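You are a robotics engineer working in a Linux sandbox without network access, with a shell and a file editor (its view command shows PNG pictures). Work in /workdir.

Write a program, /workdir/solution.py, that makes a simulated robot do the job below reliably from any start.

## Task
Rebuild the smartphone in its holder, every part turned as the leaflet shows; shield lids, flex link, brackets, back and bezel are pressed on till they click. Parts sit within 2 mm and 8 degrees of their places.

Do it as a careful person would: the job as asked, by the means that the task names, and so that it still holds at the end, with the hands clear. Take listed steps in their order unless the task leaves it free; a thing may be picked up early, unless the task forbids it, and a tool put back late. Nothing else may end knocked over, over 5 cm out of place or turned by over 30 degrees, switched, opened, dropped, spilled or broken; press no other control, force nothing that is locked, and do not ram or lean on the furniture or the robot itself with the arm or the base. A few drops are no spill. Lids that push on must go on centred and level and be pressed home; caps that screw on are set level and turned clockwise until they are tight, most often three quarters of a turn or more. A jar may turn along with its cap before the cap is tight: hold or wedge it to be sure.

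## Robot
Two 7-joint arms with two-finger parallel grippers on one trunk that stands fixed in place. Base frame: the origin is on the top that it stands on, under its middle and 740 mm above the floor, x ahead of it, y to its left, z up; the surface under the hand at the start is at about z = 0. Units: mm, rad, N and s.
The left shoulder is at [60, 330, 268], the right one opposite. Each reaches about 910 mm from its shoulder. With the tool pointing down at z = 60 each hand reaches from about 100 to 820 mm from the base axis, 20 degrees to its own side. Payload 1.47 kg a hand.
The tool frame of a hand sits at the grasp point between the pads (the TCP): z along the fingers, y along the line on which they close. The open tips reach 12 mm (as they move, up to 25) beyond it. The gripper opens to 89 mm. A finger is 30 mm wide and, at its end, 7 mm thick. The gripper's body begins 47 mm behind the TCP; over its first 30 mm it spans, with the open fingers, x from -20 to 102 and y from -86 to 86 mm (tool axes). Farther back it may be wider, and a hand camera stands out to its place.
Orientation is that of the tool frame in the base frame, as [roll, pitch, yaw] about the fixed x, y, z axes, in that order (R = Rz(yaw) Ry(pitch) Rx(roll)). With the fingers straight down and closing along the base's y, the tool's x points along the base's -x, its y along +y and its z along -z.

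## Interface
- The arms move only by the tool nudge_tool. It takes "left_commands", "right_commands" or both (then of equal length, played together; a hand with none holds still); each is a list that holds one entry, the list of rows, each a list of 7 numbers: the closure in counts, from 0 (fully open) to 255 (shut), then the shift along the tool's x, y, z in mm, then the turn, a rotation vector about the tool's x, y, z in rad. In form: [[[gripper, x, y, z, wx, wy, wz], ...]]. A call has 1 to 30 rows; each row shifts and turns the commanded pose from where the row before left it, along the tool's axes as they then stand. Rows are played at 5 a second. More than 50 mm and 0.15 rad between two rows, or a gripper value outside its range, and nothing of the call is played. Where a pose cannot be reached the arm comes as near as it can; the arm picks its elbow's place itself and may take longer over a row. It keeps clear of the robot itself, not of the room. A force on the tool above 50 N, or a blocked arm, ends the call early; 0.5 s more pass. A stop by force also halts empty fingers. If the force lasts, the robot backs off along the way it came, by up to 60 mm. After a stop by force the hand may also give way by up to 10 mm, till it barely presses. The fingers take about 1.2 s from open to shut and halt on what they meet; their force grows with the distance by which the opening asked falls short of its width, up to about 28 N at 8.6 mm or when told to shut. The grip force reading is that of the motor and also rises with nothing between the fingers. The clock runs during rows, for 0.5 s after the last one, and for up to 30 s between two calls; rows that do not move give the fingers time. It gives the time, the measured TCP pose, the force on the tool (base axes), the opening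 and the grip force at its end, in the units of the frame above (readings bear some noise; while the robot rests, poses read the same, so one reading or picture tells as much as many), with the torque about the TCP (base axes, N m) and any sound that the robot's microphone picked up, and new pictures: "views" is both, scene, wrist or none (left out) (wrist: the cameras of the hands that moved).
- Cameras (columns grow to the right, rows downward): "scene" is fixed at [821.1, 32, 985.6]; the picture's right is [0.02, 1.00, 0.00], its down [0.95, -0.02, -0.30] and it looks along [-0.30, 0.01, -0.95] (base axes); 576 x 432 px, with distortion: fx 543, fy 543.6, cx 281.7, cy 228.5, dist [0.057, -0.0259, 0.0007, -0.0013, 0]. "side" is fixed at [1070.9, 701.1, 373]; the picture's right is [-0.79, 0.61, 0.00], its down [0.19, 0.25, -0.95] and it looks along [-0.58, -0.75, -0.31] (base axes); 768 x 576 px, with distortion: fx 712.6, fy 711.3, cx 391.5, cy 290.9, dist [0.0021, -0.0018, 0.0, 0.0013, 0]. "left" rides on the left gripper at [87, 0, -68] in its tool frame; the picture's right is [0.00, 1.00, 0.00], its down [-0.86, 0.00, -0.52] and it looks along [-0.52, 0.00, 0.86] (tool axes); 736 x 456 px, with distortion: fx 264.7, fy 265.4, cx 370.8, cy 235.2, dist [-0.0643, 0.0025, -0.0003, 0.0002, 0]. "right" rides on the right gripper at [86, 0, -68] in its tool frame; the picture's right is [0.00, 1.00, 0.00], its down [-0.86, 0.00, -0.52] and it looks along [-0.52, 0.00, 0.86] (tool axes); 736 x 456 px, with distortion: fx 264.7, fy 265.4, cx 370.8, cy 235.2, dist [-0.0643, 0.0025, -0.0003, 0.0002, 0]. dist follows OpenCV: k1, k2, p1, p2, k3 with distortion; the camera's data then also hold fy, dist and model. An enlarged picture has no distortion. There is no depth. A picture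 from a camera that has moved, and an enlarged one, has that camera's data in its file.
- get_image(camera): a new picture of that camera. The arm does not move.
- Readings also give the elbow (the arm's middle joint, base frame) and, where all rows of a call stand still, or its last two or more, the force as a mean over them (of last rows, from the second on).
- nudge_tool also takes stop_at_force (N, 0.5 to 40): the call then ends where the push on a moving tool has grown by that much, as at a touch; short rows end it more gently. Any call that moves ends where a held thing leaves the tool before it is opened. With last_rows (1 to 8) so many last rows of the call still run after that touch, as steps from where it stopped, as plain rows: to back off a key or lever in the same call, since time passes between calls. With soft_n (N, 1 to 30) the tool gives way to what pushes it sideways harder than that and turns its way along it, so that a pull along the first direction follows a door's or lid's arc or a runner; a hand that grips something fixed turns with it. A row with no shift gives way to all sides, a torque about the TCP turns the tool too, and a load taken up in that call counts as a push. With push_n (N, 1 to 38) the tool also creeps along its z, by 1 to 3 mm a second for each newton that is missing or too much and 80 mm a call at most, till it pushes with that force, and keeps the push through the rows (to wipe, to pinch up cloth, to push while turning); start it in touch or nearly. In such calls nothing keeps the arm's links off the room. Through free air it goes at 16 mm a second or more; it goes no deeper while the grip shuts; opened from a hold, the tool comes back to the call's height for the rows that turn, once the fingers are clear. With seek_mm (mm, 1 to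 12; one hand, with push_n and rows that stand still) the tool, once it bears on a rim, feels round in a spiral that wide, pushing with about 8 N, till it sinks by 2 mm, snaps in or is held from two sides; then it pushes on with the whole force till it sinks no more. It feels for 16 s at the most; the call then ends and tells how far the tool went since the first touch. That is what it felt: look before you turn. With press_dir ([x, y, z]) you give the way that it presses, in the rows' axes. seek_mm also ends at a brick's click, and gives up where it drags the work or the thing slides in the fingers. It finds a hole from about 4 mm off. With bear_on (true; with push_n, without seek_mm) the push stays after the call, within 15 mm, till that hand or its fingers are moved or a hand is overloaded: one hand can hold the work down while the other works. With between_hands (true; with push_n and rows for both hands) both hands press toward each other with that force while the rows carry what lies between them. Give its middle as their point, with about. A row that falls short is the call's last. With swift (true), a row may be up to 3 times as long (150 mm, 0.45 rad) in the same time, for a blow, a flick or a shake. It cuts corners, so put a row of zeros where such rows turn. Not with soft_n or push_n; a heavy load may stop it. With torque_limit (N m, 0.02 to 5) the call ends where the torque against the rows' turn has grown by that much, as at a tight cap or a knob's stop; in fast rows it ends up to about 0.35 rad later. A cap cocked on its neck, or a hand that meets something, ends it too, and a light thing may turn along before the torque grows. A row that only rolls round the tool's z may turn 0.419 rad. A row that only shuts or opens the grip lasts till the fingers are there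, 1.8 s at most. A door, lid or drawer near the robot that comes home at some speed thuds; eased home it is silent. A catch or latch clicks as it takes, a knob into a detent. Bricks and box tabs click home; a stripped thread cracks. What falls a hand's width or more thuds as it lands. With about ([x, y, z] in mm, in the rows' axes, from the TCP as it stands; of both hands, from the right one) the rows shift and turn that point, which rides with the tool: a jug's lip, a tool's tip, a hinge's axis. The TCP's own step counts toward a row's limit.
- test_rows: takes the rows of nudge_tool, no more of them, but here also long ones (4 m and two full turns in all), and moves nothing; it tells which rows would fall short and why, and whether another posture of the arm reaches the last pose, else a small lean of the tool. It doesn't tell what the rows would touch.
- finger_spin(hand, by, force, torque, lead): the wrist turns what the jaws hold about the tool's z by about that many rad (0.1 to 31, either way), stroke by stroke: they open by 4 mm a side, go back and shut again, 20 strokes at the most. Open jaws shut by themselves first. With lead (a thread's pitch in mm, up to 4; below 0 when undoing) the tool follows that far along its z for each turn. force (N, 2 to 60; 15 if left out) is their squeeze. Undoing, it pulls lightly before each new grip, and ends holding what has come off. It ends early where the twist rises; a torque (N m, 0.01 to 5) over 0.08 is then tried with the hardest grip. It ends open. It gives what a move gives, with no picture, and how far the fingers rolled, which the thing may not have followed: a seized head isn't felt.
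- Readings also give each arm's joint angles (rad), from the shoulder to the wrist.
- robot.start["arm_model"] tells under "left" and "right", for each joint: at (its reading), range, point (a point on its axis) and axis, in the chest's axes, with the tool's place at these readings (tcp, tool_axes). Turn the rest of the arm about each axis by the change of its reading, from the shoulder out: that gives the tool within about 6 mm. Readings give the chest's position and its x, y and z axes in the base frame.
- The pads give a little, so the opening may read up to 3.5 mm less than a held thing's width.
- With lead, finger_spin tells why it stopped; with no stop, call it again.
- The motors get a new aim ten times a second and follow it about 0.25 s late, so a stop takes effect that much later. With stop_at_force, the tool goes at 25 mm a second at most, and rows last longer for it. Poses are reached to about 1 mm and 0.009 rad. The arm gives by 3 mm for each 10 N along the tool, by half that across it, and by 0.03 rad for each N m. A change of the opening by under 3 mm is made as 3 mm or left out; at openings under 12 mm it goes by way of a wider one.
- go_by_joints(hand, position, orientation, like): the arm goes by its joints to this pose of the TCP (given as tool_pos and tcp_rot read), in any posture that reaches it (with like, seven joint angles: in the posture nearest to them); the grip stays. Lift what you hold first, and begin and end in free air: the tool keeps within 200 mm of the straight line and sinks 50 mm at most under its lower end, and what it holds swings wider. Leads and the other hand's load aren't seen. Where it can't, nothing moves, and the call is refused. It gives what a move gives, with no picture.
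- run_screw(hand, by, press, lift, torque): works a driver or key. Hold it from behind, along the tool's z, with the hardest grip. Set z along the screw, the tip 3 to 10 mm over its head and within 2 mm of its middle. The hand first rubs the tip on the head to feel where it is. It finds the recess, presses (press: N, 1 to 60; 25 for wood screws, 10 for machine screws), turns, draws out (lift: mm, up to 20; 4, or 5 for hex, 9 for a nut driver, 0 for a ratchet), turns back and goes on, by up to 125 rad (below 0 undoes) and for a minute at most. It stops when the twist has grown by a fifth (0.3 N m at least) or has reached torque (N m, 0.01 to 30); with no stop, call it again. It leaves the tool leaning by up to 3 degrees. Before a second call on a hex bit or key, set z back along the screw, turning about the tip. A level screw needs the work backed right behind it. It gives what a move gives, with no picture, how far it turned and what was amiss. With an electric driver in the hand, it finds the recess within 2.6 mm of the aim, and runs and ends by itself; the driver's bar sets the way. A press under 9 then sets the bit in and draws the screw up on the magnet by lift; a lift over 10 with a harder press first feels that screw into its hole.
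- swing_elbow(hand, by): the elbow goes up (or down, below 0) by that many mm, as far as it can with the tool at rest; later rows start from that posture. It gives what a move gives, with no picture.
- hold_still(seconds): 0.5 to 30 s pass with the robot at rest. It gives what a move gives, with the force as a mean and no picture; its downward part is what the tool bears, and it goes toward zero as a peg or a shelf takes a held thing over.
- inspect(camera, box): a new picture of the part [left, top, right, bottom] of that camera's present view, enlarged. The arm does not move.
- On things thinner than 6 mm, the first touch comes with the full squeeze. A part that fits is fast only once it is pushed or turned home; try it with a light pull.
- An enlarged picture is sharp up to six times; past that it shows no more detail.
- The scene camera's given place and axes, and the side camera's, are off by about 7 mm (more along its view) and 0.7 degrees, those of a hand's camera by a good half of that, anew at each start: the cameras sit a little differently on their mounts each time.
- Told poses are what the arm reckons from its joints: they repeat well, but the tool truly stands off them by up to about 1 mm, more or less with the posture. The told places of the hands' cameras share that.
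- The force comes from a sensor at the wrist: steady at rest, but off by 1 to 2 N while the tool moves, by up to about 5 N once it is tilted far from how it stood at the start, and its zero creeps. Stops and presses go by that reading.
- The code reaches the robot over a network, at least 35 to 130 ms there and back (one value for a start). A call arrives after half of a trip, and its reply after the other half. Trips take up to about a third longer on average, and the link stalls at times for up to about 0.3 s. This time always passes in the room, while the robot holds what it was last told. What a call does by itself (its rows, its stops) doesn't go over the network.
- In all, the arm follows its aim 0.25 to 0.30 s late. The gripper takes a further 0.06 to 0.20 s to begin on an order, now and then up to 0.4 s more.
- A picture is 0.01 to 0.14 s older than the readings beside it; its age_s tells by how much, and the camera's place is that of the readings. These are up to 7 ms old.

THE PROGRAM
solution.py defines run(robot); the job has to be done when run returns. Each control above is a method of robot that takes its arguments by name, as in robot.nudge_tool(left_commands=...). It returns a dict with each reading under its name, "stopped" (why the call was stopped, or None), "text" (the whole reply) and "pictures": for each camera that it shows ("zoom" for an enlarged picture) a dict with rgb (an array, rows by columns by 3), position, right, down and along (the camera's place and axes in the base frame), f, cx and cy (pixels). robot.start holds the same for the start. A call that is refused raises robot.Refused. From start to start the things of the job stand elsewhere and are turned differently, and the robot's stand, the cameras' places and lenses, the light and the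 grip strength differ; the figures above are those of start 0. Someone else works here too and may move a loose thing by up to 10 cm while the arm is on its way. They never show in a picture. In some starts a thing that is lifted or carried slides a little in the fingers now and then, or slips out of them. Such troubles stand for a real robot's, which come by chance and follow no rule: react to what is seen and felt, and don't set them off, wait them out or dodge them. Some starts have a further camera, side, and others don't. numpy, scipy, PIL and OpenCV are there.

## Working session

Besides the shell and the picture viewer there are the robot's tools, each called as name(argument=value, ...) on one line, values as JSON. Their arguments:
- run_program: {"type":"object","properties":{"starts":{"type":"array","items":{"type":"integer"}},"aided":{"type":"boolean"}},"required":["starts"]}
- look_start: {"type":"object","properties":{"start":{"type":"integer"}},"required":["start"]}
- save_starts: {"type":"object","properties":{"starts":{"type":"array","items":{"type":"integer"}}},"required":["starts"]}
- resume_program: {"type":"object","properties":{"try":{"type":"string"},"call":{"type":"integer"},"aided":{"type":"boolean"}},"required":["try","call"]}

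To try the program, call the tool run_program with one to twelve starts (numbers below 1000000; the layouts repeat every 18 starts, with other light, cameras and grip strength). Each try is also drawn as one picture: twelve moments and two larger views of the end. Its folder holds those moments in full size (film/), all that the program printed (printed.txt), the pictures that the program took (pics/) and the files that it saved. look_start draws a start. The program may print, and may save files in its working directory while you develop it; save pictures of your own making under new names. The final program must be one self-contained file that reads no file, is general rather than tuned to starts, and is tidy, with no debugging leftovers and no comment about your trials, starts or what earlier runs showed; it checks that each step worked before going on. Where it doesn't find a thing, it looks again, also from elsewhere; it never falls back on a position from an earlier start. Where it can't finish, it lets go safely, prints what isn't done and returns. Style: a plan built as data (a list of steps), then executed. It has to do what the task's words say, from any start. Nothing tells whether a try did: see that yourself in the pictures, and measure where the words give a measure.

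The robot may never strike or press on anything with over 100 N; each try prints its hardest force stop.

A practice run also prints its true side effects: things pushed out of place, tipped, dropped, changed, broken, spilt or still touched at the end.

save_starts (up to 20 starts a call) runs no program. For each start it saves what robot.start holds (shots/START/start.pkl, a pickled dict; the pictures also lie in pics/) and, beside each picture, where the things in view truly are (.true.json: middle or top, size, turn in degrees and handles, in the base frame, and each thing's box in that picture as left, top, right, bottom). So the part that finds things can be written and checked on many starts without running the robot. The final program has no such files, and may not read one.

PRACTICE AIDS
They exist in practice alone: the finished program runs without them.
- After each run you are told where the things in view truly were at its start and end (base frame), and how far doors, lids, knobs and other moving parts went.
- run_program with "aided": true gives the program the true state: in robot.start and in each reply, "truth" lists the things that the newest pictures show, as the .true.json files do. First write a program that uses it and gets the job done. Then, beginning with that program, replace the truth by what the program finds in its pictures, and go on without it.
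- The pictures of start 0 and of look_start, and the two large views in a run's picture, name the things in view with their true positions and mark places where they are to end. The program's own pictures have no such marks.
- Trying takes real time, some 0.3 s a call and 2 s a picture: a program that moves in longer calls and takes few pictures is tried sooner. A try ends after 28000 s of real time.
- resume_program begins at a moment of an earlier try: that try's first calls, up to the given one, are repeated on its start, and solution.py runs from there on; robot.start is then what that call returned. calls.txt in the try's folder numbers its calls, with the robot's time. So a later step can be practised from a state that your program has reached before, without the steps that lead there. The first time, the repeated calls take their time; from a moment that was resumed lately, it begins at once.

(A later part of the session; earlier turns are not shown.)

run_program(starts=[0,1,2,5,7,8,9,11,12,13,15,16], aided=true)

```text
start 0: the program crashed; ended at 4180 s after 2575 calls; force stops 2, the hardest at 50 N; side effects: none; picture: runs/040_start0/film.png
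truly, at the start (base frame, mm): clamped phone frame middle [576.0, 9.0, 18.0], turned 94.0 degrees; main camera middle [452.0, 124.0, 7.0], turned -127.0 degrees; wide camera middle [397.0, 40.0, 7.0], turned 41.0 degrees; front camera middle [495.0, -181.0, 7.0], turned -97.0 degrees; earpiece middle [403.0, 88.0, 7.0], turned 114.0 degrees; ringer module middle [663.0, 93.0, 7.0], turned -157.0 degrees; headphone jack middle [626.0, 398.0, 7.0], turned -155.0 degrees; vibration unit middle [598.0, 278.0, 7.0], turned 146.0 degrees; antenna module middle [422.0, -35.0, 7.0], turned -162.0 degrees; fingerprint sensor middle [584.0, -274.0, 7.0], turned -153.0 degrees; green main board middle [530.0, -120.0, 15.0], turned 90.0 degrees; blue charging board middle [546.0, 190.0, 16.0], turned 90.0 degrees; smartphone battery middle [565.0, -220.0, 16.0], turned 90.0 degrees; large shield lid middle [610.0, -80.0, 15.0], turned 90.0 degrees; small shield lid middle [610.0, -140.0, 15.0], turned 90.0 degrees; main flex link middle [480.0, 260.0, 14.0], turned 90.0 degrees
truly, at the end (base frame, mm): clamped phone frame middle [576.0, 13.0, 18.0], turned 94.0 degrees; main camera middle [518.0, -11.0, 31.0], turned -87.0 degrees; wide camera middle [518.0, 5.0, 31.0], turned -176.0 degrees; front camera middle [517.0, 17.0, 31.0], turned 94.0 degrees; earpiece middle [474.0, 42.0, 9.0], turned 90.0 degrees; ringer module middle [634.0, -4.0, 31.0], turned 94.0 degrees; headphone jack middle [632.0, 35.0, 31.0], turned 94.0 degrees; vibration unit middle [610.0, 38.0, 31.0], turned -86.0 degrees; antenna module middle [589.0, 37.0, 31.0], turned -86.0 degrees; fingerprint sensor middle [569.0, 35.0, 31.0], turned -87.0 degrees; green main board middle [542.0, 11.0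, 30.0], turned 94.0 degrees; blue charging board middle [633.0, 16.0, 31.0], turned 94.0 degrees; smartphone battery middle [592.0, 8.0, 31.0], turned 94.0 degrees; large shield lid middle [538.0, -3.0, 33.0], turned 93.0 degrees; small shield lid middle [536.0, 24.0, 33.0], turned 93.0 degrees; main flex link middle [591.0, 14.0, 33.0], turned 93.0 degrees
gave up fit the earpiece the fingers cannot get at it
gave up fit the black bracket it did not go home
gave up fit the silver bracket the fingers met something
real | 7024 | cpu | 1111 | 35 | setbacks | earpiece:earpiece | earpiece:dropped for practice | earpiece:it is no longer there | earpiece:ngers cannot get at it | earpiece:it is no longer there | earpiece:ngers cannot get at it
Traceback (most recent call last):
  File "solution.py", line 2343, in run
    def run(robot): T0[0]=time.time(); _run0(Spy(robot))
                                       ~~~~~^^^^^^^^^^^^
  File "solution.py", line 2323, in run
    try: real_run(robot)
         ~~~~~~~~^^^^^^^
  File "solution.py", line 2282, in run
    trouble = carry_out(step)
  File "solution.py", line 2374, in carry_out
    t=_carry_out(step)
  File "solution.py", line 2259, in carry_out
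    return action(*arguments)
  File "solution.py", line 2234, in review
    displaced = bench.displaced()
  File "solution.py", line 1497, in displaced
    views = self.examine()
  File "solution.py", line 1478, in examine
    views.append(self.tied(arm.look_at(shape, place, 35 - shape.radius / 4), shape.blocks(place) if part else ()))
                           ~~~~~~~~~~~^^^^^^^^^^^^^^^^^^^^^^^^^^^^^^^^^^^^^
  File "solution.py", line 938, in look_at
    return self.look(shape.bounds(pose).corners(), margin)
           ~~~~~~~~~^^^^^^^^^^^^^^^^^^^^^^^^^^^^^^^^^^^^^^
  File "solution.py", line 934, in look
    picture = self.robot.inspect(camera=self.side, box=box)["pictures"]["zoom"]
              ~~~~~~~~~~~~~~~~~~^^^^^^^^^^^^^^^^^^^^^^^^^^^
  File "solution.py", line 2330, in inspect
    if time.time()-T0[0]>CAP[0]: raise RuntimeError('practice time cap')
                                 ^^^^^^^^^^^^^^^^^^^^^^^^^^^^^^^^^^^^^^^
RuntimeError: practice time cap

start 1: the program ran to its end; ended at 2715 s after 1797 calls; force stops 0; side effects: none; picture: runs/040_start1/film.png
truly, at the start (base frame, mm): clamped phone frame middle [485.0, 0.0, 18.0], turned 90.0 degrees; main camera middle [628.0, -169.0, 7.0], turned -64.0 degrees; wide camera middle [644.0, 85.0, 7.0], turned 28.0 degrees; front camera middle [615.0, -264.0, 7.0], turned -157.0 degrees; earpiece middle [443.0, -205.0, 9.0], turned -171.0 degrees; ringer module middle [633.0, 8.0, 7.0], turned 166.0 degrees; headphone jack middle [659.0, -50.0, 7.0], turned 116.0 degrees; vibration unit middle [582.0, 211.0, 7.0], turned -32.0 degrees; antenna module middle [679.0, -222.0, 4.0], turned -34.0 degrees; fingerprint sensor middle [622.0, -346.0, 7.0], turned 163.0 degrees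; green main board middle [530.0, -170.0, 15.0], turned 90.0 degrees; blue charging board middle [546.0, 140.0, 16.0], turned 90.0 degrees; smartphone battery middle [565.0, -270.0, 16.0], turned 90.0 degrees; large shield lid middle [610.0, -130.0, 15.0], turned 90.0 degrees; small shield lid middle [610.0, -190.0, 15.0], turned 90.0 degrees; main flex link middle [480.0, 210.0, 14.0], turned 90.0 degrees
truly, at the end (base frame, mm): clamped phone frame middle [485.0, 0.0, 18.0], turned 90.0 degrees; main camera middle [426.0, -20.0, 31.0], turned 179.0 degrees; wide camera middle [426.0, -5.0, 31.0], turned 90.0 degrees; front camera middle [426.0, 8.0, 31.0], turned -90.0 degrees; earpiece middle [426.0, 20.0, 31.0], turned -92.0 degrees; ringer module middle [542.0, -20.0, 31.0], turned 90.0 degrees; headphone jack middle [542.0, 19.0, 31.0], turned -91.0 degrees; vibration unit middle [520.0, 23.0, 31.0], turned -90.0 degrees; antenna module middle [499.0, 23.0, 31.0], turned -90.0 degrees; fingerprint sensor middle [479.0, 23.0, 31.0], turned 0.0 degrees; green main board middle [451.0, 0.0, 30.0], turned 90.0 degrees; blue charging board middle [542.0, 0.0, 31.0], turned 89.0 degrees; smartphone battery middle [500.0, -6.0, 31.0], turned 90.0 degrees; large shield lid middle [446.0, -13.0, 33.0], turned -91.0 degrees; small shield lid middle [446.0, 14.0, 33.0], turned 89.0 degrees; main flex link middle [500.0, 0.0, 33.0], turned 90.0 degrees
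The phone is rebuilt.
real | 5388 | cpu | 645 | 23 | setbacks | front ca:front camera | front ca:dropped for practice | front ca:it is no longer there | headphon:headphone jack | headphon:dropped for practice | ringer:ringer

start 2: the program ran to its end; ended at 2050 s after 1400 calls; force stops 0; side effects: none; picture: runs/040_start2/film.png
truly, at the start (base frame, mm): clamped phone frame middle [534.0, 82.0, 18.0], turned -74.0 degrees; main camera middle [352.0, 64.0, 7.0], turned 83.0 degrees; wide camera middle [356.0, 117.0, 7.0], turned 11.0 degrees; front camera middle [502.0, -184.0, 7.0], turned -60.0 degrees; earpiece middle [370.0, 18.0, 7.0], turned 24.0 degrees; ringer module middle [438.0, 197.0, 7.0], turned -34.0 degrees; headphone jack middle [582.0, 212.0, 7.0], turned 146.0 degrees; vibration unit middle [637.0, 406.0, 7.0], turned 72.0 degrees; antenna module middle [619.0, -45.0, 7.0], turned -45.0 degrees; fingerprint sensor middle [384.0, -252.0, 7.0], turned -178.0 degrees; green main board middle [530.0, -70.0, 15.0], turned 90.0 degrees; blue charging board middle [546.0, 240.0, 16.0], turned 90.0 degrees; smartphone battery middle [565.0, -170.0, 16.0], turned 90.0 degrees; large shield lid middle [610.0, -30.0, 15.0], turned 90.0 degrees; small shield lid middle [610.0, -90.0, 15.0], turned 90.0 degrees; main flex link middle [480.0, 310.0, 14.0], turned 90.0 degrees
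truly, at the end (base frame, mm): clamped phone frame middle [534.0, 82.0, 18.0], turned -74.0 degrees; main camera middle [586.0, 117.0, 31.0], turned -164.0 degrees; wide camera middle [590.0, 102.0, 31.0], turned 18.0 degrees; front camera middle [593.0, 90.0, 31.0], turned -74.0 degrees; earpiece middle [597.0, 79.0, 31.0], turned 108.0 degrees; ringer module middle [474.0, 85.0, 31.0], turned -74.0 degrees; headphone jack middle [485.0, 48.0, 31.0], turned 107.0 degrees; vibration unit middle [508.0, 50.0, 31.0], turned -74.0 degrees; antenna module middle [527.0, 56.0, 31.0], turned 106.0 degrees; fingerprint sensor middle [547.0, 61.0, 31.0], turned -74.0 degrees; green main board middle [567.0, 91.0, 30.0], turned -74.0 degrees; blue charging board middle [479.0, 65.0, 31.0], turned -74.0 degrees; smartphone battery middle [518.0, 83.0, 31.0], turned -73.0 degrees; large shield lid middle [568.0, 105.0, 33.0], turned 106.0 degrees; small shield lid middle [575.0, 79.0, 33.0], turned 106.0 degrees; main flex link middle [520.0, 77.0, 33.0], turned 107.0 degrees
The phone is rebuilt.
real | 3955 | cpu | 428 | 10 | setbacks | earpiece:earpiece | earpiece:dropped for practice | front ca:front camera | front ca:dropped for practice | wide cam:wide camera | wide cam:dropped for practice

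start 5: the program crashed; ended at 4166 s after 2509 calls; force stops 0; side effects: none; picture: runs/040_start5/film.png
truly, at the start (base frame, mm): clamped phone frame middle [533.0, 82.0, 18.0], turned -96.0 degrees; main camera middle [349.0, 126.0, 7.0], turned 3.0 degrees; wide camera middle [688.0, 15.0, 3.0], turned 85.0 degrees; front camera middle [592.0, -220.0, 7.0], turned -4.0 degrees; earpiece middle [371.0, 240.0, 7.0], turned -140.0 degrees; ringer module middle [366.0, 282.0, 7.0], turned 156.0 degrees; headphone jack middle [580.0, 469.0, 7.0], turned -141.0 degrees; vibration unit middle [634.0, 395.0, 7.0], turned -80.0 degrees; antenna module middle [532.0, -108.0, 7.0], turned -66.0 degrees; fingerprint sensor middle [633.0, -152.0, 7.0], turned 115.0 degrees; green main board middle [530.0, -70.0, 15.0], turned 90.0 degrees; blue charging board middle [546.0, 240.0, 16.0], turned 90.0 degrees; smartphone battery middle [565.0, -170.0, 16.0], turned 90.0 degrees; large shield lid middle [610.0, -30.0, 15.0], turned 90.0 degrees; small shield lid middle [610.0, -90.0, 15.0], turned 90.0 degrees; main flex link middle [480.0, 310.0, 14.0], turned 90.0 degrees
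truly, at the end (base frame, mm): clamped phone frame middle [533.0, 86.0, 18.0], turned -96.0 degrees; main camera middle [594.0, 100.0, 31.0], turned 174.0 degrees; wide camera middle [592.0, 84.0, 31.0], turned -96.0 degrees; front camera middle [591.0, 72.0, 31.0], turned -96.0 degrees; earpiece middle [590.0, 59.0, 31.0], turned 84.0 degrees; ringer module middle [479.0, 112.0, 31.0], turned -96.0 degrees; headphone jack middle [475.0, 73.0, 31.0], turned -96.0 degrees; vibration unit middle [496.0, 67.0, 31.0], turned -96.0 degrees; antenna module middle [517.0, 65.0, 31.0], turned -96.0 degrees; fingerprint sensor middle [537.0, 62.0, 31.0], turned 174.0 degrees; green main board middle [567.0, 82.0, 30.0], turned -96.0 degrees; blue charging board middle [476.0, 92.0, 31.0], turned -96.0 degrees; smartphone battery middle [519.0, 94.0, 31.0], turned -96.0 degrees; large shield lid middle [610.0, -26.0, 15.0], turned 90.0 degrees; small shield lid middle [615.0, -78.0, 11.0], turned 78.0 degrees; main flex link middle [480.0, 314.0, 14.0], turned 90.0 degrees
real | 7008 | cpu | 1370 | 12 | setbacks | front ca:front camera | front ca:dropped for practice | main cam:main camera | main cam:dropped for practice | charging:charging board | charging:dropped for practice
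Traceback (most recent call last):
  File "solution.py", line 2343, in run
    def run(robot): T0[0]=time.time(); _run0(Spy(robot))
                                       ~~~~~^^^^^^^^^^^^
  File "solution.py", line 2323, in run
    try: real_run(robot)
         ~~~~~~~~^^^^^^^
  File "solution.py", line 2282, in run
    trouble = carry_out(step)
  File "solution.py", line 2374, in carry_out
    t=_carry_out(step)
  File "solution.py", line 2259, in carry_out
    return action(*arguments)
  File "solution.py", line 2228, in fit_part
    if Fitter(bench, stock, part).run():
       ~~~~~~~~~~~~~~~~~~~~~~~~~~~~~~^^
  File "solution.py", line 1804, in run
    found = stock.seek(part, wary)
  File "solution.py", line 1690, in seek
    found = self.follow(part, SURE) or self.follow_odd(part, tried)
                                       ~~~~~~~~~~~~~~~^^^^^^^^^^^^^
  File "solution.py", line 1701, in follow_odd
    return self.follow(part, LIKELY)
           ~~~~~~~~~~~^^^^^^^^^^^^^^
  File "solution.py", line 1714, in follow
    found = self.close_up(lead)
  File "solution.py", line 1742, in close_up
    views.append(arm.look([place], part.shape.radius + 25))
                 ~~~~~~~~^^^^^^^^^^^^^^^^^^^^^^^^^^^^^^^^^
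  File "solution.py", line 934, in look
    picture = self.robot.inspect(camera=self.side, box=box)["pictures"]["zoom"]
              ~~~~~~~~~~~~~~~~~~^^^^^^^^^^^^^^^^^^^^^^^^^^^
  File "solution.py", line 2330, in inspect
    if time.time()-T0[0]>CAP[0]: raise RuntimeError('practice time cap')
                                 ^^^^^^^^^^^^^^^^^^^^^^^^^^^^^^^^^^^^^^^
RuntimeError: practice time cap

start 7: the program ran to its end; ended at 3170 s after 1991 calls; force stops 0; side effects: none; picture: runs/040_start7/film.png
truly, at the start (base frame, mm): clamped phone frame middle [485.0, 100.0, 18.0], turned 90.0 degrees; main camera middle [622.0, -47.0, 7.0], turned -103.0 degrees; wide camera middle [360.0, 144.0, 7.0], turned -90.0 degrees; front camera middle [636.0, -119.0, 7.0], turned 37.0 degrees; earpiece middle [619.0, 70.0, 7.0], turned 36.0 degrees; ringer module middle [385.0, 13.0, 7.0], turned -20.0 degrees; headphone jack middle [688.0, 182.0, 3.0], turned 167.0 degrees; vibration unit middle [358.0, 357.0, 7.0], turned 177.0 degrees; antenna module middle [467.0, -4.0, 7.0], turned 104.0 degrees; fingerprint sensor middle [408.0, -133.0, 7.0], turned -37.0 degrees; green main board middle [530.0, -70.0, 15.0], turned 90.0 degrees; blue charging board middle [546.0, 240.0, 16.0], turned 90.0 degrees; smartphone battery middle [565.0, -170.0, 16.0], turned 90.0 degrees; large shield lid middle [610.0, -30.0, 15.0], turned 90.0 degrees; small shield lid middle [610.0, -90.0, 15.0], turned 90.0 degrees; main flex link middle [480.0, 310.0, 14.0], turned 90.0 degrees
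truly, at the end (base frame, mm): clamped phone frame middle [485.0, 100.0, 18.0], turned 90.0 degrees; main camera middle [426.0, 80.0, 31.0], turned -90.0 degrees; wide camera middle [426.0, 95.0, 31.0], turned 0.0 degrees; front camera middle [426.0, 108.0, 31.0], turned 90.0 degrees; earpiece middle [426.0, 120.0, 31.0], turned 90.0 degrees; ringer module middle [542.0, 80.0, 31.0], turned 90.0 degrees; headphone jack middle [542.0, 119.0, 31.0], turned -90.0 degrees; vibration unit middle [520.0, 123.0, 31.0], turned -90.0 degrees; antenna module middle [499.0, 123.0, 31.0], turned -90.0 degrees; fingerprint sensor middle [479.0, 123.0, 31.0], turned 0.0 degrees; green main board middle [451.0, 100.0, 30.0], turned 90.0 degrees; blue charging board middle [542.0, 100.0, 31.0], turned 90.0 degrees; smartphone battery middle [500.0, 94.0, 31.0], turned 90.0 degrees; large shield lid middle [446.0, 87.0, 33.0], turned 90.0 degrees; small shield lid middle [446.0, 114.0, 33.0], turned 90.0 degrees; main flex link middle [499.0, 100.0, 33.0], turned -90.0 degrees
The phone is rebuilt.
real | 5919 | cpu | 754 | 23 | setbacks | wide cam:wide camera | wide cam:dropped for practice | main cam:main camera | main cam:dropped for practice | main cam:s now the measured one | vibratio:vibration unit

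start 8: the program ran to its end; ended at 3037 s after 1604 calls; force stops 0; side effects: none; picture: runs/040_start8/film.png
truly, at the start (base frame, mm): clamped phone frame middle [561.0, -38.0, 18.0], turned -94.0 degrees; main camera middle [363.0, 25.0, 7.0], turned 139.0 degrees; wide camera middle [403.0, -128.0, 7.0], turned -18.0 degrees; front camera middle [477.0, -310.0, 7.0], turned 20.0 degrees; earpiece middle [346.0, -167.0, 7.0], turned 1.0 degrees; ringer module middle [631.0, 381.0, 7.0], turned 128.0 degrees; headphone jack middle [672.0, 146.0, 6.0], turned -132.0 degrees; vibration unit middle [362.0, 289.0, 7.0], turned -124.0 degrees; antenna module middle [363.0, -11.0, 7.0], turned 6.0 degrees; fingerprint sensor middle [579.0, -228.0, 7.0], turned -107.0 degrees; green main board middle [530.0, -170.0, 15.0], turned 90.0 degrees; blue charging board middle [546.0, 140.0, 16.0], turned 90.0 degrees; smartphone battery middle [565.0, -270.0, 16.0], turned 90.0 degrees; large shield lid middle [610.0, -130.0, 15.0], turned 90.0 degrees; small shield lid middle [610.0, -190.0, 15.0], turned 90.0 degrees; main flex link middle [480.0, 210.0, 14.0], turned 90.0 degrees
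truly, at the end (base frame, mm): clamped phone frame middle [561.0, -38.0, 18.0], turned -94.0 degrees; main camera middle [621.0, -22.0, 31.0], turned -94.0 degrees; wide camera middle [620.0, -38.0, 31.0], turned -4.0 degrees; front camera middle [619.0, -50.0, 31.0], turned 87.0 degrees; earpiece middle [619.0, -62.0, 31.0], turned -94.0 degrees; ringer module middle [506.0, -14.0, 31.0], turned -94.0 degrees; headphone jack middle [532.0, -1.0, 19.0], turned -77.0 degrees; vibration unit middle [525.0, -59.0, 31.0], turned 86.0 degrees; antenna module middle [545.0, -60.0, 31.0], turned 86.0 degrees; fingerprint sensor middle [566.0, -61.0, 31.0], turned -94.0 degrees; green main board middle [595.0, -40.0, 30.0], turned -94.0 degrees; blue charging board middle [497.0, -34.0, 33.0], turned -109.0 degrees; smartphone battery middle [546.0, -31.0, 31.0], turned -94.0 degrees; large shield lid middle [610.0, -130.0, 15.0], turned 90.0 degrees; small shield lid middle [610.0, -190.0, 15.0], turned 90.0 degrees; main flex link middle [480.0, 210.0, 14.0], turned 90.0 degrees
gave up fit the headphone jack the fingers cannot get at it
Could not check the parts in the frame: the fingers cannot get at it.
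Not done: check the parts in the frame; fit the small shield lid; fit the large shield lid; fit the flex link; fit the black bracket; fit the silver bracket; fit the back; fit the bezel
real | 6155 | cpu | 1242 | 34 | setbacks | earpiece:it is no longer there | earpiece:earpiece | earpiece:dropped for practice | main cam:main camera | main cam:dropped for practice | charging:charging board

start 9: the program ran to its end; ended at 3261 s after 2038 calls; force stops 0; side effects: none; picture: runs/040_start9/film.png
truly, at the start (base frame, mm): clamped phone frame middle [488.0, -64.0, 18.0], turned 89.0 degrees; main camera middle [406.0, 84.0, 7.0], turned -129.0 degrees; wide camera middle [658.0, -252.0, 7.0], turned -163.0 degrees; front camera middle [473.0, -326.0, 7.0], turned 134.0 degrees; earpiece middle [676.0, -23.0, 6.0], turned -126.0 degrees; ringer module middle [365.0, 83.0, 7.0], turned 144.0 degrees; headphone jack middle [618.0, -27.0, 7.0], turned -122.0 degrees; vibration unit middle [348.0, 266.0, 7.0], turned -39.0 degrees; antenna module middle [571.0, -196.0, 7.0], turned -123.0 degrees; fingerprint sensor middle [481.0, -219.0, 7.0], turned 110.0 degrees; green main board middle [530.0, -170.0, 15.0], turned 90.0 degrees; blue charging board middle [546.0, 140.0, 16.0], turned 90.0 degrees; smartphone battery middle [565.0, -270.0, 16.0], turned 90.0 degrees; large shield lid middle [610.0, -130.0, 15.0], turned 90.0 degrees; small shield lid middle [610.0, -190.0, 15.0], turned 90.0 degrees; main flex link middle [480.0, 210.0, 14.0], turned 90.0 degrees
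truly, at the end (base frame, mm): clamped phone frame middle [488.0, -64.0, 18.0], turned 89.0 degrees; main camera middle [428.0, -83.0, 31.0], turned -91.0 degrees; wide camera middle [428.0, -67.0, 31.0], turned -91.0 degrees; front camera middle [429.0, -55.0, 31.0], turned -92.0 degrees; earpiece middle [429.0, -43.0, 31.0], turned -90.0 degrees; ringer module middle [544.0, -86.0, 31.0], turned 89.0 degrees; headphone jack middle [545.0, -46.0, 31.0], turned -91.0 degrees; vibration unit middle [523.0, -42.0, 31.0], turned 88.0 degrees; antenna module middle [503.0, -42.0, 31.0], turned 89.0 degrees; fingerprint sensor middle [482.0, -41.0, 31.0], turned 89.0 degrees; green main board middle [454.0, -64.0, 30.0], turned 89.0 degrees; blue charging board middle [545.0, -65.0, 31.0], turned 89.0 degrees; smartphone battery middle [503.0, -71.0, 31.0], turned 89.0 degrees; large shield lid middle [448.0, -76.0, 33.0], turned 89.0 degrees; small shield lid middle [449.0, -49.0, 33.0], turned 89.0 degrees; main flex link middle [502.0, -65.0, 33.0], turned 88.0 degrees
gave up fit the black bracket it was not found
gave up fit the bezel the fingers lost it
The phone is rebuilt.
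real | 6075 | cpu | 1015 | 21 | setbacks | headphon:it did not go home | headphon: fingers met something | vibratio:vibration unit | vibratio:dropped for practice | main boa:main board | main boa:dropped for practice

start 11: the program crashed; ended at 4069 s after 2287 calls; force stops 1, the hardest at 50 N; side effects: none; picture: runs/040_start11/film.png
truly, at the start (base frame, mm): clamped phone frame middle [500.0, 116.0, 18.0], turned 85.0 degrees; main camera middle [673.0, -23.0, 6.0], turned -48.0 degrees; wide camera middle [647.0, -99.0, 7.0], turned 135.0 degrees; front camera middle [508.0, -132.0, 7.0], turned 117.0 degrees; earpiece middle [350.0, 137.0, 7.0], turned 143.0 degrees; ringer module middle [659.0, 85.0, 7.0], turned 86.0 degrees; headphone jack middle [365.0, 267.0, 7.0], turned 167.0 degrees; vibration unit middle [353.0, 354.0, 7.0], turned -60.0 degrees; antenna module middle [503.0, -77.0, 7.0], turned -18.0 degrees; fingerprint sensor middle [443.0, -241.0, 7.0], turned -111.0 degrees; green main board middle [530.0, -70.0, 15.0], turned 90.0 degrees; blue charging board middle [546.0, 240.0, 16.0], turned 90.0 degrees; smartphone battery middle [565.0, -170.0, 16.0], turned 90.0 degrees; large shield lid middle [610.0, -30.0, 15.0], turned 90.0 degrees; small shield lid middle [610.0, -90.0, 15.0], turned 90.0 degrees; main flex link middle [480.0, 310.0, 14.0], turned 90.0 degrees
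truly, at the end (base frame, mm): clamped phone frame middle [500.0, 116.0, 18.0], turned 85.0 degrees; main camera middle [439.0, 101.0, 31.0], turned 86.0 degrees; wide camera middle [441.0, 116.0, 31.0], turned 176.0 degrees; front camera middle [442.0, 128.0, 31.0], turned -94.0 degrees; earpiece middle [443.0, 141.0, 31.0], turned 85.0 degrees; ringer module middle [555.0, 91.0, 31.0], turned -95.0 degrees; headphone jack middle [558.0, 130.0, 31.0], turned -94.0 degrees; vibration unit middle [502.0, 195.0, 7.0], turned -27.0 degrees; antenna module middle [517.0, 138.0, 31.0], turned 85.0 degrees; fingerprint sensor middle [533.0, 90.0, 32.0], turned 96.0 degrees; green main board middle [508.0, -77.0, 9.0], turned 90.0 degrees; blue charging board middle [557.0, 111.0, 31.0], turned 86.0 degrees; smartphone battery middle [565.0, -170.0, 16.0], turned 90.0 degrees; large shield lid middle [610.0, -30.0, 15.0], turned 90.0 degrees; small shield lid middle [610.0, -90.0, 15.0], turned 90.0 degrees; main flex link middle [480.0, 310.0, 14.0], turned 90.0 degrees
gave up fit the vibration unit the left arm was stopped: stopped in row 4 (left hand): the force on the tool passed its limit at 50 N (the readings are from after the stop); the commanded pose is now the measured one
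real | 7010 | cpu | 1506 | 20 | setbacks | earpiece:earpiece | earpiece:dropped for practice | wide cam:wide camera | wide cam:dropped for practice | main cam: fingers met something | ringer:ringer
Traceback (most recent call last):
  File "solution.py", line 2343, in run
    def run(robot): T0[0]=time.time(); _run0(Spy(robot))
                                       ~~~~~^^^^^^^^^^^^
  File "solution.py", line 2323, in run
    try: real_run(robot)
         ~~~~~~~~^^^^^^^
  File "solution.py", line 2282, in run
    trouble = carry_out(step)
  File "solution.py", line 2374, in carry_out
    t=_carry_out(step)
  File "solution.py", line 2259, in carry_out
    return action(*arguments)
  File "solution.py", line 2228, in fit_part
    if Fitter(bench, stock, part).run():
       ~~~~~~~~~~~~~~~~~~~~~~~~~~~~~~^^
  File "solution.py", line 1804, in run
    found = stock.seek(part, wary)
  File "solution.py", line 1680, in seek
    found = self.follow(part, SURE, 1 if trusted else 3)
  File "solution.py", line 1714, in follow
    found = self.close_up(lead)
  File "solution.py", line 1742, in close_up
    views.append(arm.look([place], part.shape.radius + 25))
                 ~~~~~~~~^^^^^^^^^^^^^^^^^^^^^^^^^^^^^^^^^
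  File "solution.py", line 934, in look
    picture = self.robot.inspect(camera=self.side, box=box)["pictures"]["zoom"]
              ~~~~~~~~~~~~~~~~~~^^^^^^^^^^^^^^^^^^^^^^^^^^^
  File "solution.py", line 2330, in inspect
    if time.time()-T0[0]>CAP[0]: raise RuntimeError('practice time cap')
                                 ^^^^^^^^^^^^^^^^^^^^^^^^^^^^^^^^^^^^^^^
RuntimeError: practice time cap

start 12: the program ran to its end; ended at 2190 s after 1520 calls; force stops 0; side effects: none; picture: runs/040_start12/film.png
truly, at the start (base frame, mm): clamped phone frame middle [500.0, 79.0, 18.0], turned 84.0 degrees; main camera middle [501.0, -155.0, 7.0], turned -77.0 degrees; wide camera middle [580.0, -142.0, 7.0], turned -31.0 degrees; front camera middle [456.0, -289.0, 7.0], turned -168.0 degrees; earpiece middle [301.0, 146.0, 7.0], turned 79.0 degrees; ringer module middle [401.0, -78.0, 11.0], turned 27.0 degrees; headphone jack middle [549.0, 440.0, 7.0], turned 6.0 degrees; vibration unit middle [534.0, 258.0, 7.0], turned -170.0 degrees; antenna module middle [317.0, -51.0, 7.0], turned -62.0 degrees; fingerprint sensor middle [381.0, -238.0, 7.0], turned -91.0 degrees; green main board middle [480.0, -120.0, 15.0], turned 90.0 degrees; blue charging board middle [496.0, 190.0, 16.0], turned 90.0 degrees; smartphone battery middle [515.0, -220.0, 16.0], turned 90.0 degrees; large shield lid middle [560.0, -80.0, 15.0], turned 90.0 degrees; small shield lid middle [560.0, -140.0, 15.0], turned 90.0 degrees; main flex link middle [430.0, 260.0, 14.0], turned 90.0 degrees
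truly, at the end (base frame, mm): clamped phone frame middle [500.0, 79.0, 18.0], turned 84.0 degrees; main camera middle [440.0, 65.0, 31.0], turned -96.0 degrees; wide camera middle [441.0, 80.0, 31.0], turned -96.0 degrees; front camera middle [443.0, 93.0, 31.0], turned -96.0 degrees; earpiece middle [444.0, 105.0, 31.0], turned 84.0 degrees; ringer module middle [555.0, 53.0, 31.0], turned -96.0 degrees; headphone jack middle [559.0, 91.0, 31.0], turned -97.0 degrees; vibration unit middle [538.0, 98.0, 31.0], turned -96.0 degrees; antenna module middle [517.0, 100.0, 31.0], turned 84.0 degrees; fingerprint sensor middle [497.0, 102.0, 31.0], turned 173.0 degrees; green main board middle [466.0, 82.0, 30.0], turned 84.0 degrees; blue charging board middle [558.0, 72.0, 31.0], turned 85.0 degrees; smartphone battery middle [515.0, 71.0, 31.0], turned 84.0 degrees; large shield lid middle [460.0, 70.0, 33.0], turned -97.0 degrees; small shield lid middle [463.0, 97.0, 33.0], turned -96.0 degrees; main flex link middle [515.0, 77.0, 33.0], turned 84.0 degrees
The phone is rebuilt.
real | 4759 | cpu | 692 | 16 | setbacks | wide cam:it did not go home | wide cam:the fingers lost it | fingerpr:fingerprint sensor | fingerpr:dropped for practice | main boa:main board | main boa:dropped for practice

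start 13: the program ran to its end; ended at 2146 s after 1607 calls; force stops 0; side effects: none; picture: runs/040_start13/film.png
truly, at the start (base frame, mm): clamped phone frame middle [485.0, 0.0, 18.0], turned 90.0 degrees; main camera middle [669.0, -69.0, 7.0], turned 79.0 degrees; wide camera middle [407.0, -88.0, 7.0], turned -14.0 degrees; front camera middle [546.0, -225.0, 7.0], turned 119.0 degrees; earpiece middle [344.0, -259.0, 7.0], turned -45.0 degrees; ringer module middle [653.0, 4.0, 7.0], turned 118.0 degrees; headphone jack middle [613.0, 102.0, 7.0], turned 128.0 degrees; vibration unit middle [576.0, 298.0, 7.0], turned 25.0 degrees; antenna module middle [329.0, -316.0, 3.0], turned 173.0 degrees; fingerprint sensor middle [603.0, -224.0, 7.0], turned -64.0 degrees; green main board middle [530.0, -170.0, 15.0], turned 90.0 degrees; blue charging board middle [546.0, 140.0, 16.0], turned 90.0 degrees; smartphone battery middle [565.0, -270.0, 16.0], turned 90.0 degrees; large shield lid middle [610.0, -130.0, 15.0], turned 90.0 degrees; small shield lid middle [610.0, -190.0, 15.0], turned 90.0 degrees; main flex link middle [480.0, 210.0, 14.0], turned 90.0 degrees
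truly, at the end (base frame, mm): clamped phone frame middle [485.0, 1.0, 18.0], turned 89.0 degrees; main camera middle [426.0, -17.0, 31.0], turned 179.0 degrees; wide camera middle [426.0, -2.0, 31.0], turned -1.0 degrees; front camera middle [426.0, 11.0, 31.0], turned 89.0 degrees; earpiece middle [426.0, 23.0, 31.0], turned 89.0 degrees; ringer module middle [542.0, -20.0, 31.0], turned 89.0 degrees; headphone jack middle [542.0, 19.0, 31.0], turned 89.0 degrees; vibration unit middle [520.0, 23.0, 31.0], turned -91.0 degrees; antenna module middle [500.0, 24.0, 31.0], turned -91.0 degrees; fingerprint sensor middle [479.0, 24.0, 31.0], turned 179.0 degrees; green main board middle [451.0, 2.0, 30.0], turned 89.0 degrees; blue charging board middle [542.0, 0.0, 31.0], turned 89.0 degrees; smartphone battery middle [500.0, -5.0, 31.0], turned 89.0 degrees; large shield lid middle [446.0, -11.0, 33.0], turned -91.0 degrees; small shield lid middle [446.0, 16.0, 33.0], turned 90.0 degrees; main flex link middle [500.0, 1.0, 33.0], turned 89.0 degrees
The phone is rebuilt.
real | 4389 | cpu | 491 | 13 | setbacks | earpiece:t arm has no way there | wide cam:wide camera | wide cam:dropped for practice | main cam:main camera | main cam:dropped for practice | ringer:ringer

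start 15: the program ran to its end; ended at 2220 s after 1463 calls; force stops 3, the hardest at 133 N; side effects: none; picture: runs/040_start15/film.png
truly, at the start (base frame, mm): clamped phone frame middle [485.0, 100.0, 18.0], turned 90.0 degrees; main camera middle [421.0, -7.0, 7.0], turned -31.0 degrees; wide camera middle [602.0, 117.0, 7.0], turned 107.0 degrees; front camera middle [437.0, -121.0, 7.0], turned -32.0 degrees; earpiece middle [366.0, 85.0, 7.0], turned -83.0 degrees; ringer module middle [508.0, 292.0, 7.0], turned -98.0 degrees; headphone jack middle [660.0, 85.0, 7.0], turned -122.0 degrees; vibration unit middle [496.0, 356.0, 7.0], turned 75.0 degrees; antenna module middle [354.0, -80.0, 7.0], turned 27.0 degrees; fingerprint sensor middle [584.0, -120.0, 7.0], turned -121.0 degrees; green main board middle [530.0, -70.0, 15.0], turned 90.0 degrees; blue charging board middle [546.0, 240.0, 16.0], turned 90.0 degrees; smartphone battery middle [565.0, -170.0, 16.0], turned 90.0 degrees; large shield lid middle [610.0, -30.0, 15.0], turned 90.0 degrees; small shield lid middle [610.0, -90.0, 15.0], turned 90.0 degrees; main flex link middle [480.0, 310.0, 14.0], turned 90.0 degrees
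truly, at the end (base frame, mm): clamped phone frame middle [485.0, 100.0, 18.0], turned 90.0 degrees; main camera middle [426.0, 80.0, 31.0], turned 1.0 degrees; wide camera middle [426.0, 95.0, 31.0], turned 1.0 degrees; front camera middle [426.0, 108.0, 31.0], turned -90.0 degrees; earpiece middle [426.0, 121.0, 31.0], turned -90.0 degrees; ringer module middle [542.0, 80.0, 31.0], turned 90.0 degrees; headphone jack middle [542.0, 119.0, 31.0], turned -90.0 degrees; vibration unit middle [520.0, 123.0, 31.0], turned 90.0 degrees; antenna module middle [499.0, 123.0, 31.0], turned 90.0 degrees; fingerprint sensor middle [479.0, 123.0, 31.0], turned -90.0 degrees; green main board middle [451.0, 100.0, 30.0], turned 90.0 degrees; blue charging board middle [543.0, 100.0, 31.0], turned 90.0 degrees; smartphone battery middle [500.0, 94.0, 31.0], turned 90.0 degrees; large shield lid middle [446.0, 87.0, 33.0], turned 90.0 degrees; small shield lid middle [446.0, 114.0, 33.0], turned 91.0 degrees; main flex link middle [500.0, 100.0, 33.0], turned 90.0 degrees
gave up fit the bezel the fingers lost it
The phone is rebuilt.
real | 4479 | cpu | 509 | 19 | setbacks | main cam:main camera | main cam:dropped for practice | headphon:headphone jack | headphon:dropped for practice | ringer:ringer | ringer:dropped for practice

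start 16: the program crashed; ended at 3701 s after 2029 calls; force stops 0; side effects: none; picture: runs/040_start16/film.png
truly, at the start (base frame, mm): clamped phone frame middle [485.0, 150.0, 18.0], turned 90.0 degrees; main camera middle [359.0, 50.0, 7.0], turned 89.0 degrees; wide camera middle [644.0, 86.0, 7.0], turned 101.0 degrees; front camera middle [488.0, -149.0, 7.0], turned 76.0 degrees; earpiece middle [630.0, -32.0, 7.0], turned -165.0 degrees; ringer module middle [603.0, 236.0, 7.0], turned 125.0 degrees; headphone jack middle [664.0, 314.0, 7.0], turned 16.0 degrees; vibration unit middle [439.0, 369.0, 9.0], turned 108.0 degrees; antenna module middle [373.0, 15.0, 7.0], turned 142.0 degrees; fingerprint sensor middle [383.0, -128.0, 7.0], turned 106.0 degrees; green main board middle [530.0, -20.0, 15.0], turned 90.0 degrees; blue charging board middle [546.0, 290.0, 16.0], turned 90.0 degrees; smartphone battery middle [565.0, -120.0, 16.0], turned 90.0 degrees; large shield lid middle [610.0, 20.0, 15.0], turned 90.0 degrees; small shield lid middle [610.0, -40.0, 15.0], turned 90.0 degrees; main flex link middle [480.0, 360.0, 14.0], turned 90.0 degrees
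truly, at the end (base frame, mm): clamped phone frame middle [485.0, 150.0, 18.0], turned 90.0 degrees; main camera middle [426.0, 130.0, 31.0], turned 91.0 degrees; wide camera middle [426.0, 146.0, 31.0], turned -90.0 degrees; front camera middle [426.0, 158.0, 31.0], turned 90.0 degrees; earpiece middle [426.0, 171.0, 31.0], turned -90.0 degrees; ringer module middle [542.0, 130.0, 31.0], turned -90.0 degrees; headphone jack middle [542.0, 169.0, 31.0], turned 90.0 degrees; vibration unit middle [520.0, 173.0, 31.0], turned 91.0 degrees; antenna module middle [500.0, 173.0, 31.0], turned 90.0 degrees; fingerprint sensor middle [479.0, 173.0, 31.0], turned 90.0 degrees; green main board middle [451.0, 150.0, 30.0], turned 90.0 degrees; blue charging board middle [544.0, 211.0, 14.0], turned 92.0 degrees; smartphone battery middle [500.0, 144.0, 31.0], turned 90.0 degrees; large shield lid middle [446.0, 137.0, 33.0], turned -90.0 degrees; small shield lid middle [446.0, 164.0, 33.0], turned 90.0 degrees; main flex link middle [479.0, 314.0, 9.0], turned -29.0 degrees
gave up fit the charging board it was not found
real | 7014 | cpu | 1561 | 21 | setbacks | earpiece:earpiece | earpiece:dropped for practice | front ca:front camera | front ca:dropped for practice | main cam:main camera | main cam:dropped for practice
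Traceback (most recent call last):
  File "solution.py", line 2343, in run
    def run(robot): T0[0]=time.time(); _run0(Spy(robot))
                                       ~~~~~^^^^^^^^^^^^
  File "solution.py", line 2323, in run
    try: real_run(robot)
         ~~~~~~~~^^^^^^^
  File "solution.py", line 2282, in run
    trouble = carry_out(step)
  File "solution.py", line 2374, in carry_out
    t=_carry_out(step)
  File "solution.py", line 2259, in carry_out
    return action(*arguments)
  File "solution.py", line 2228, in fit_part
    if Fitter(bench, stock, part).run():
       ~~~~~~~~~~~~~~~~~~~~~~~~~~~~~~^^
  File "solution.py", line 1804, in run
    found = stock.seek(part, wary)
  File "solution.py", line 1690, in seek
    found = self.follow(part, SURE) or self.follow_odd(part, tried)
                                       ~~~~~~~~~~~~~~~^^^^^^^^^^^^^
  File "solution.py", line 1701, in follow_odd
    return self.follow(part, LIKELY)
           ~~~~~~~~~~~^^^^^^^^^^^^^^
  File "solution.py", line 1714, in follow
    found = self.close_up(lead)
  File "solution.py", line 1742, in close_up
    views.append(arm.look([place], part.shape.radius + 25))
                 ~~~~~~~~^^^^^^^^^^^^^^^^^^^^^^^^^^^^^^^^^
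  File "solution.py", line 934, in look
    picture = self.robot.inspect(camera=self.side, box=box)["pictures"]["zoom"]
              ~~~~~~~~~~~~~~~~~~^^^^^^^^^^^^^^^^^^^^^^^^^^^
  File "solution.py", line 2330, in inspect
    if time.time()-T0[0]>CAP[0]: raise RuntimeError('practice time cap')
                                 ^^^^^^^^^^^^^^^^^^^^^^^^^^^^^^^^^^^^^^^
RuntimeError: practice time cap
```

```bash
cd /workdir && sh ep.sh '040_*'
```

```text
040_start0 17 parts
    earpiece @32 drop | rough GONE | HOPELESS | rough GONE | HOPELESS | HOPELESS | HOPELESS | HOPELESS | HOPELESS | HOPELESS HOPELESS GAVEUP
    front camera @112 drop |
    vibration unit @335 rough |
    main board @433 drop | rough MET | rough |
    flex link @595 drop |
    black bracket @647 drop | rough | NOTSEAT | NOTHOME | tip swept | | tip swept | tip swept | tip swept | tip MET | tip swept | tip F50  the left arm was stopped: stopped in ro | tip MET | ti
    silver bracket @928 drop | tip F50 swept | MET | tip swept | tip swept | tip MET | tip swept | tip swept | tip MET | tip swept MET GAVEUP
040_start1 19 parts
    earpiece @31 rough |
    front camera @65 drop | tip swept | GONE |
    headphone jack @230 drop | shove | rough |
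    ringer @284 drop | rough |
    vibration unit @355 drop | tip swept |
    antenna @415 rough | drop |
    fingerprint sensor @460  the right arm was stopped: stopped (rig | tip swept |
    main board @524 drop | MET | MET | rough |
    small shield lid @662 sag
    large shield lid @715 drop | rough | |
    back @957 drop |
    bezel @1010 drop | LOST |
040_start11 10 parts
    earpiece @31 drop | rough | tip |
    wide camera @166 drop |
    main camera @211 rough MET | rough |
    ringer @320 rough | drop | tip swept |
    vibration unit @416  the left arm was stopped: stopped (left | rough GONE | rough GONE | tip LOST | tip LOST | rough GONE | rough GONE | rough GONE | rough | tip F50  the left arm was stoppe
    antenna @550 rough |
    fingerprint sensor @696 drop | rough LOST |
040_start12 19 parts
    wide camera @117 NOTHOME | rough LOST |
    ringer @290 rough |
    fingerprint sensor @391 drop | tip |
    main board @448 drop |
    battery @504 drop |
    small shield lid @566 drop |
    large shield lid @634 drop | rough | |
    flex link @708 drop |
    back @863 drop |
040_start13 19 parts
    earpiece @32  the right arm has no way there |
    wide camera @135 drop | tip swept |
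    main camera @224 drop |
    ringer @337 rough | drop | tip swept |
    vibration unit @413 MET |
    antenna @452 rough | drop |
    large shield lid @682  the right arm was stopped: stopped in r | tip |
    bezel @955 tip swept | drop |
040_start15 19 parts
    wide camera @116 F50
    main camera @161 drop |
    headphone jack @241 drop |
    ringer @283 drop | tip MET |
    vibration unit @344 drop |
    large shield lid @576 drop |
    bezel @832 tip LEANT LEANT LEANT swept | tip F50 LOST | tip LOST | tip F50 LOST | tip LOST | shove | tip LOST | rough LOST | tip swept | tip LOST LOST GAVEUP
040_start16 15 parts
    earpiece @32 drop |
    front camera @80 drop |
    main camera @145 drop |
    charging board @187 drop | rough GONE |  it was not found GAVEUP
    headphone jack @285 drop |
    vibration unit @368 rough | drop | tip swept |
    antenna @429 sag
    main board @489 drop | MET | MET | rough |
    flex link @663 drop | tip MET | shove |
040_start2 19 parts
    earpiece @32 drop | tip |
    front camera @85 drop | tip | tip swept |
    wide camera @160 drop |
    antenna @395 rough |
    main board @466 drop |
    battery @534 drop | rough |
    bezel @829 tip swept |
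040_start5 13 parts
    front camera @108 drop | rough |
    wide camera @162 tip swept |
    main camera @314 drop | tip swept |
    charging board @394 drop | tip swept |
    ringer @495 drop |
    vibration unit @543 drop | rough |
    antenna @604 HOPELESS | rough |
    small shield lid @805 tip GONE |
040_start7 19 parts
    wide camera @98 drop |
    main camera @156 drop | shove | tip swept |  the right arm was stopped: stopped (rig | tip swept | tip |
    headphone jack @281 tip swept |
    ringer @334 sag
    vibration unit @373 drop | tip  the left arm was stopped: stopped in ro | tip |
    antenna @444 drop | rough MET | rough MET | rough | sag
    fingerprint sensor @518 drop | tip swept |
    battery @653 drop | rough |
    flex link @791 drop | tip LOST | tip swept |
    silver bracket @905 drop | rough | |
    back @1003 drop | rough |
    bezel @1052 rough |
040_start8 13 parts
    earpiece @32 GONE | drop |
    main camera @173 drop |
    charging board @233 drop | tip swept |
    headphone jack @305 rough MET | rough | drop | HOPELESS | HOPELESS | HOPELESS | HOPELESS | HOPELESS | HOPELESS | HOPELESS HOPELESS GAVEUP
    ringer @403 drop |
    fingerprint sensor @500 drop |
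    main board @559 drop | rough |
    charging board @670 rough MET | rough MET | shove | rough MET | MET | MET | rough MET | MET | rough MET | HOPELESS HOPELESS
040_start9 19 parts
    earpiece @34 tip |
    headphone jack @209 NOTHOME | rough MET | push
    vibration unit @307 drop | rough |
    main board @419 drop | rough |
    flex link @601 drop |
    black bracket @671 drop |  it was not found GAVEUP
    back @790 sag
    bezel @846 tip swept | drop | tip LOST | tip LOST | tip LOST | tip LOST | tip LOST | tip MET | tip LOST | shove LOST GAVEUP
```

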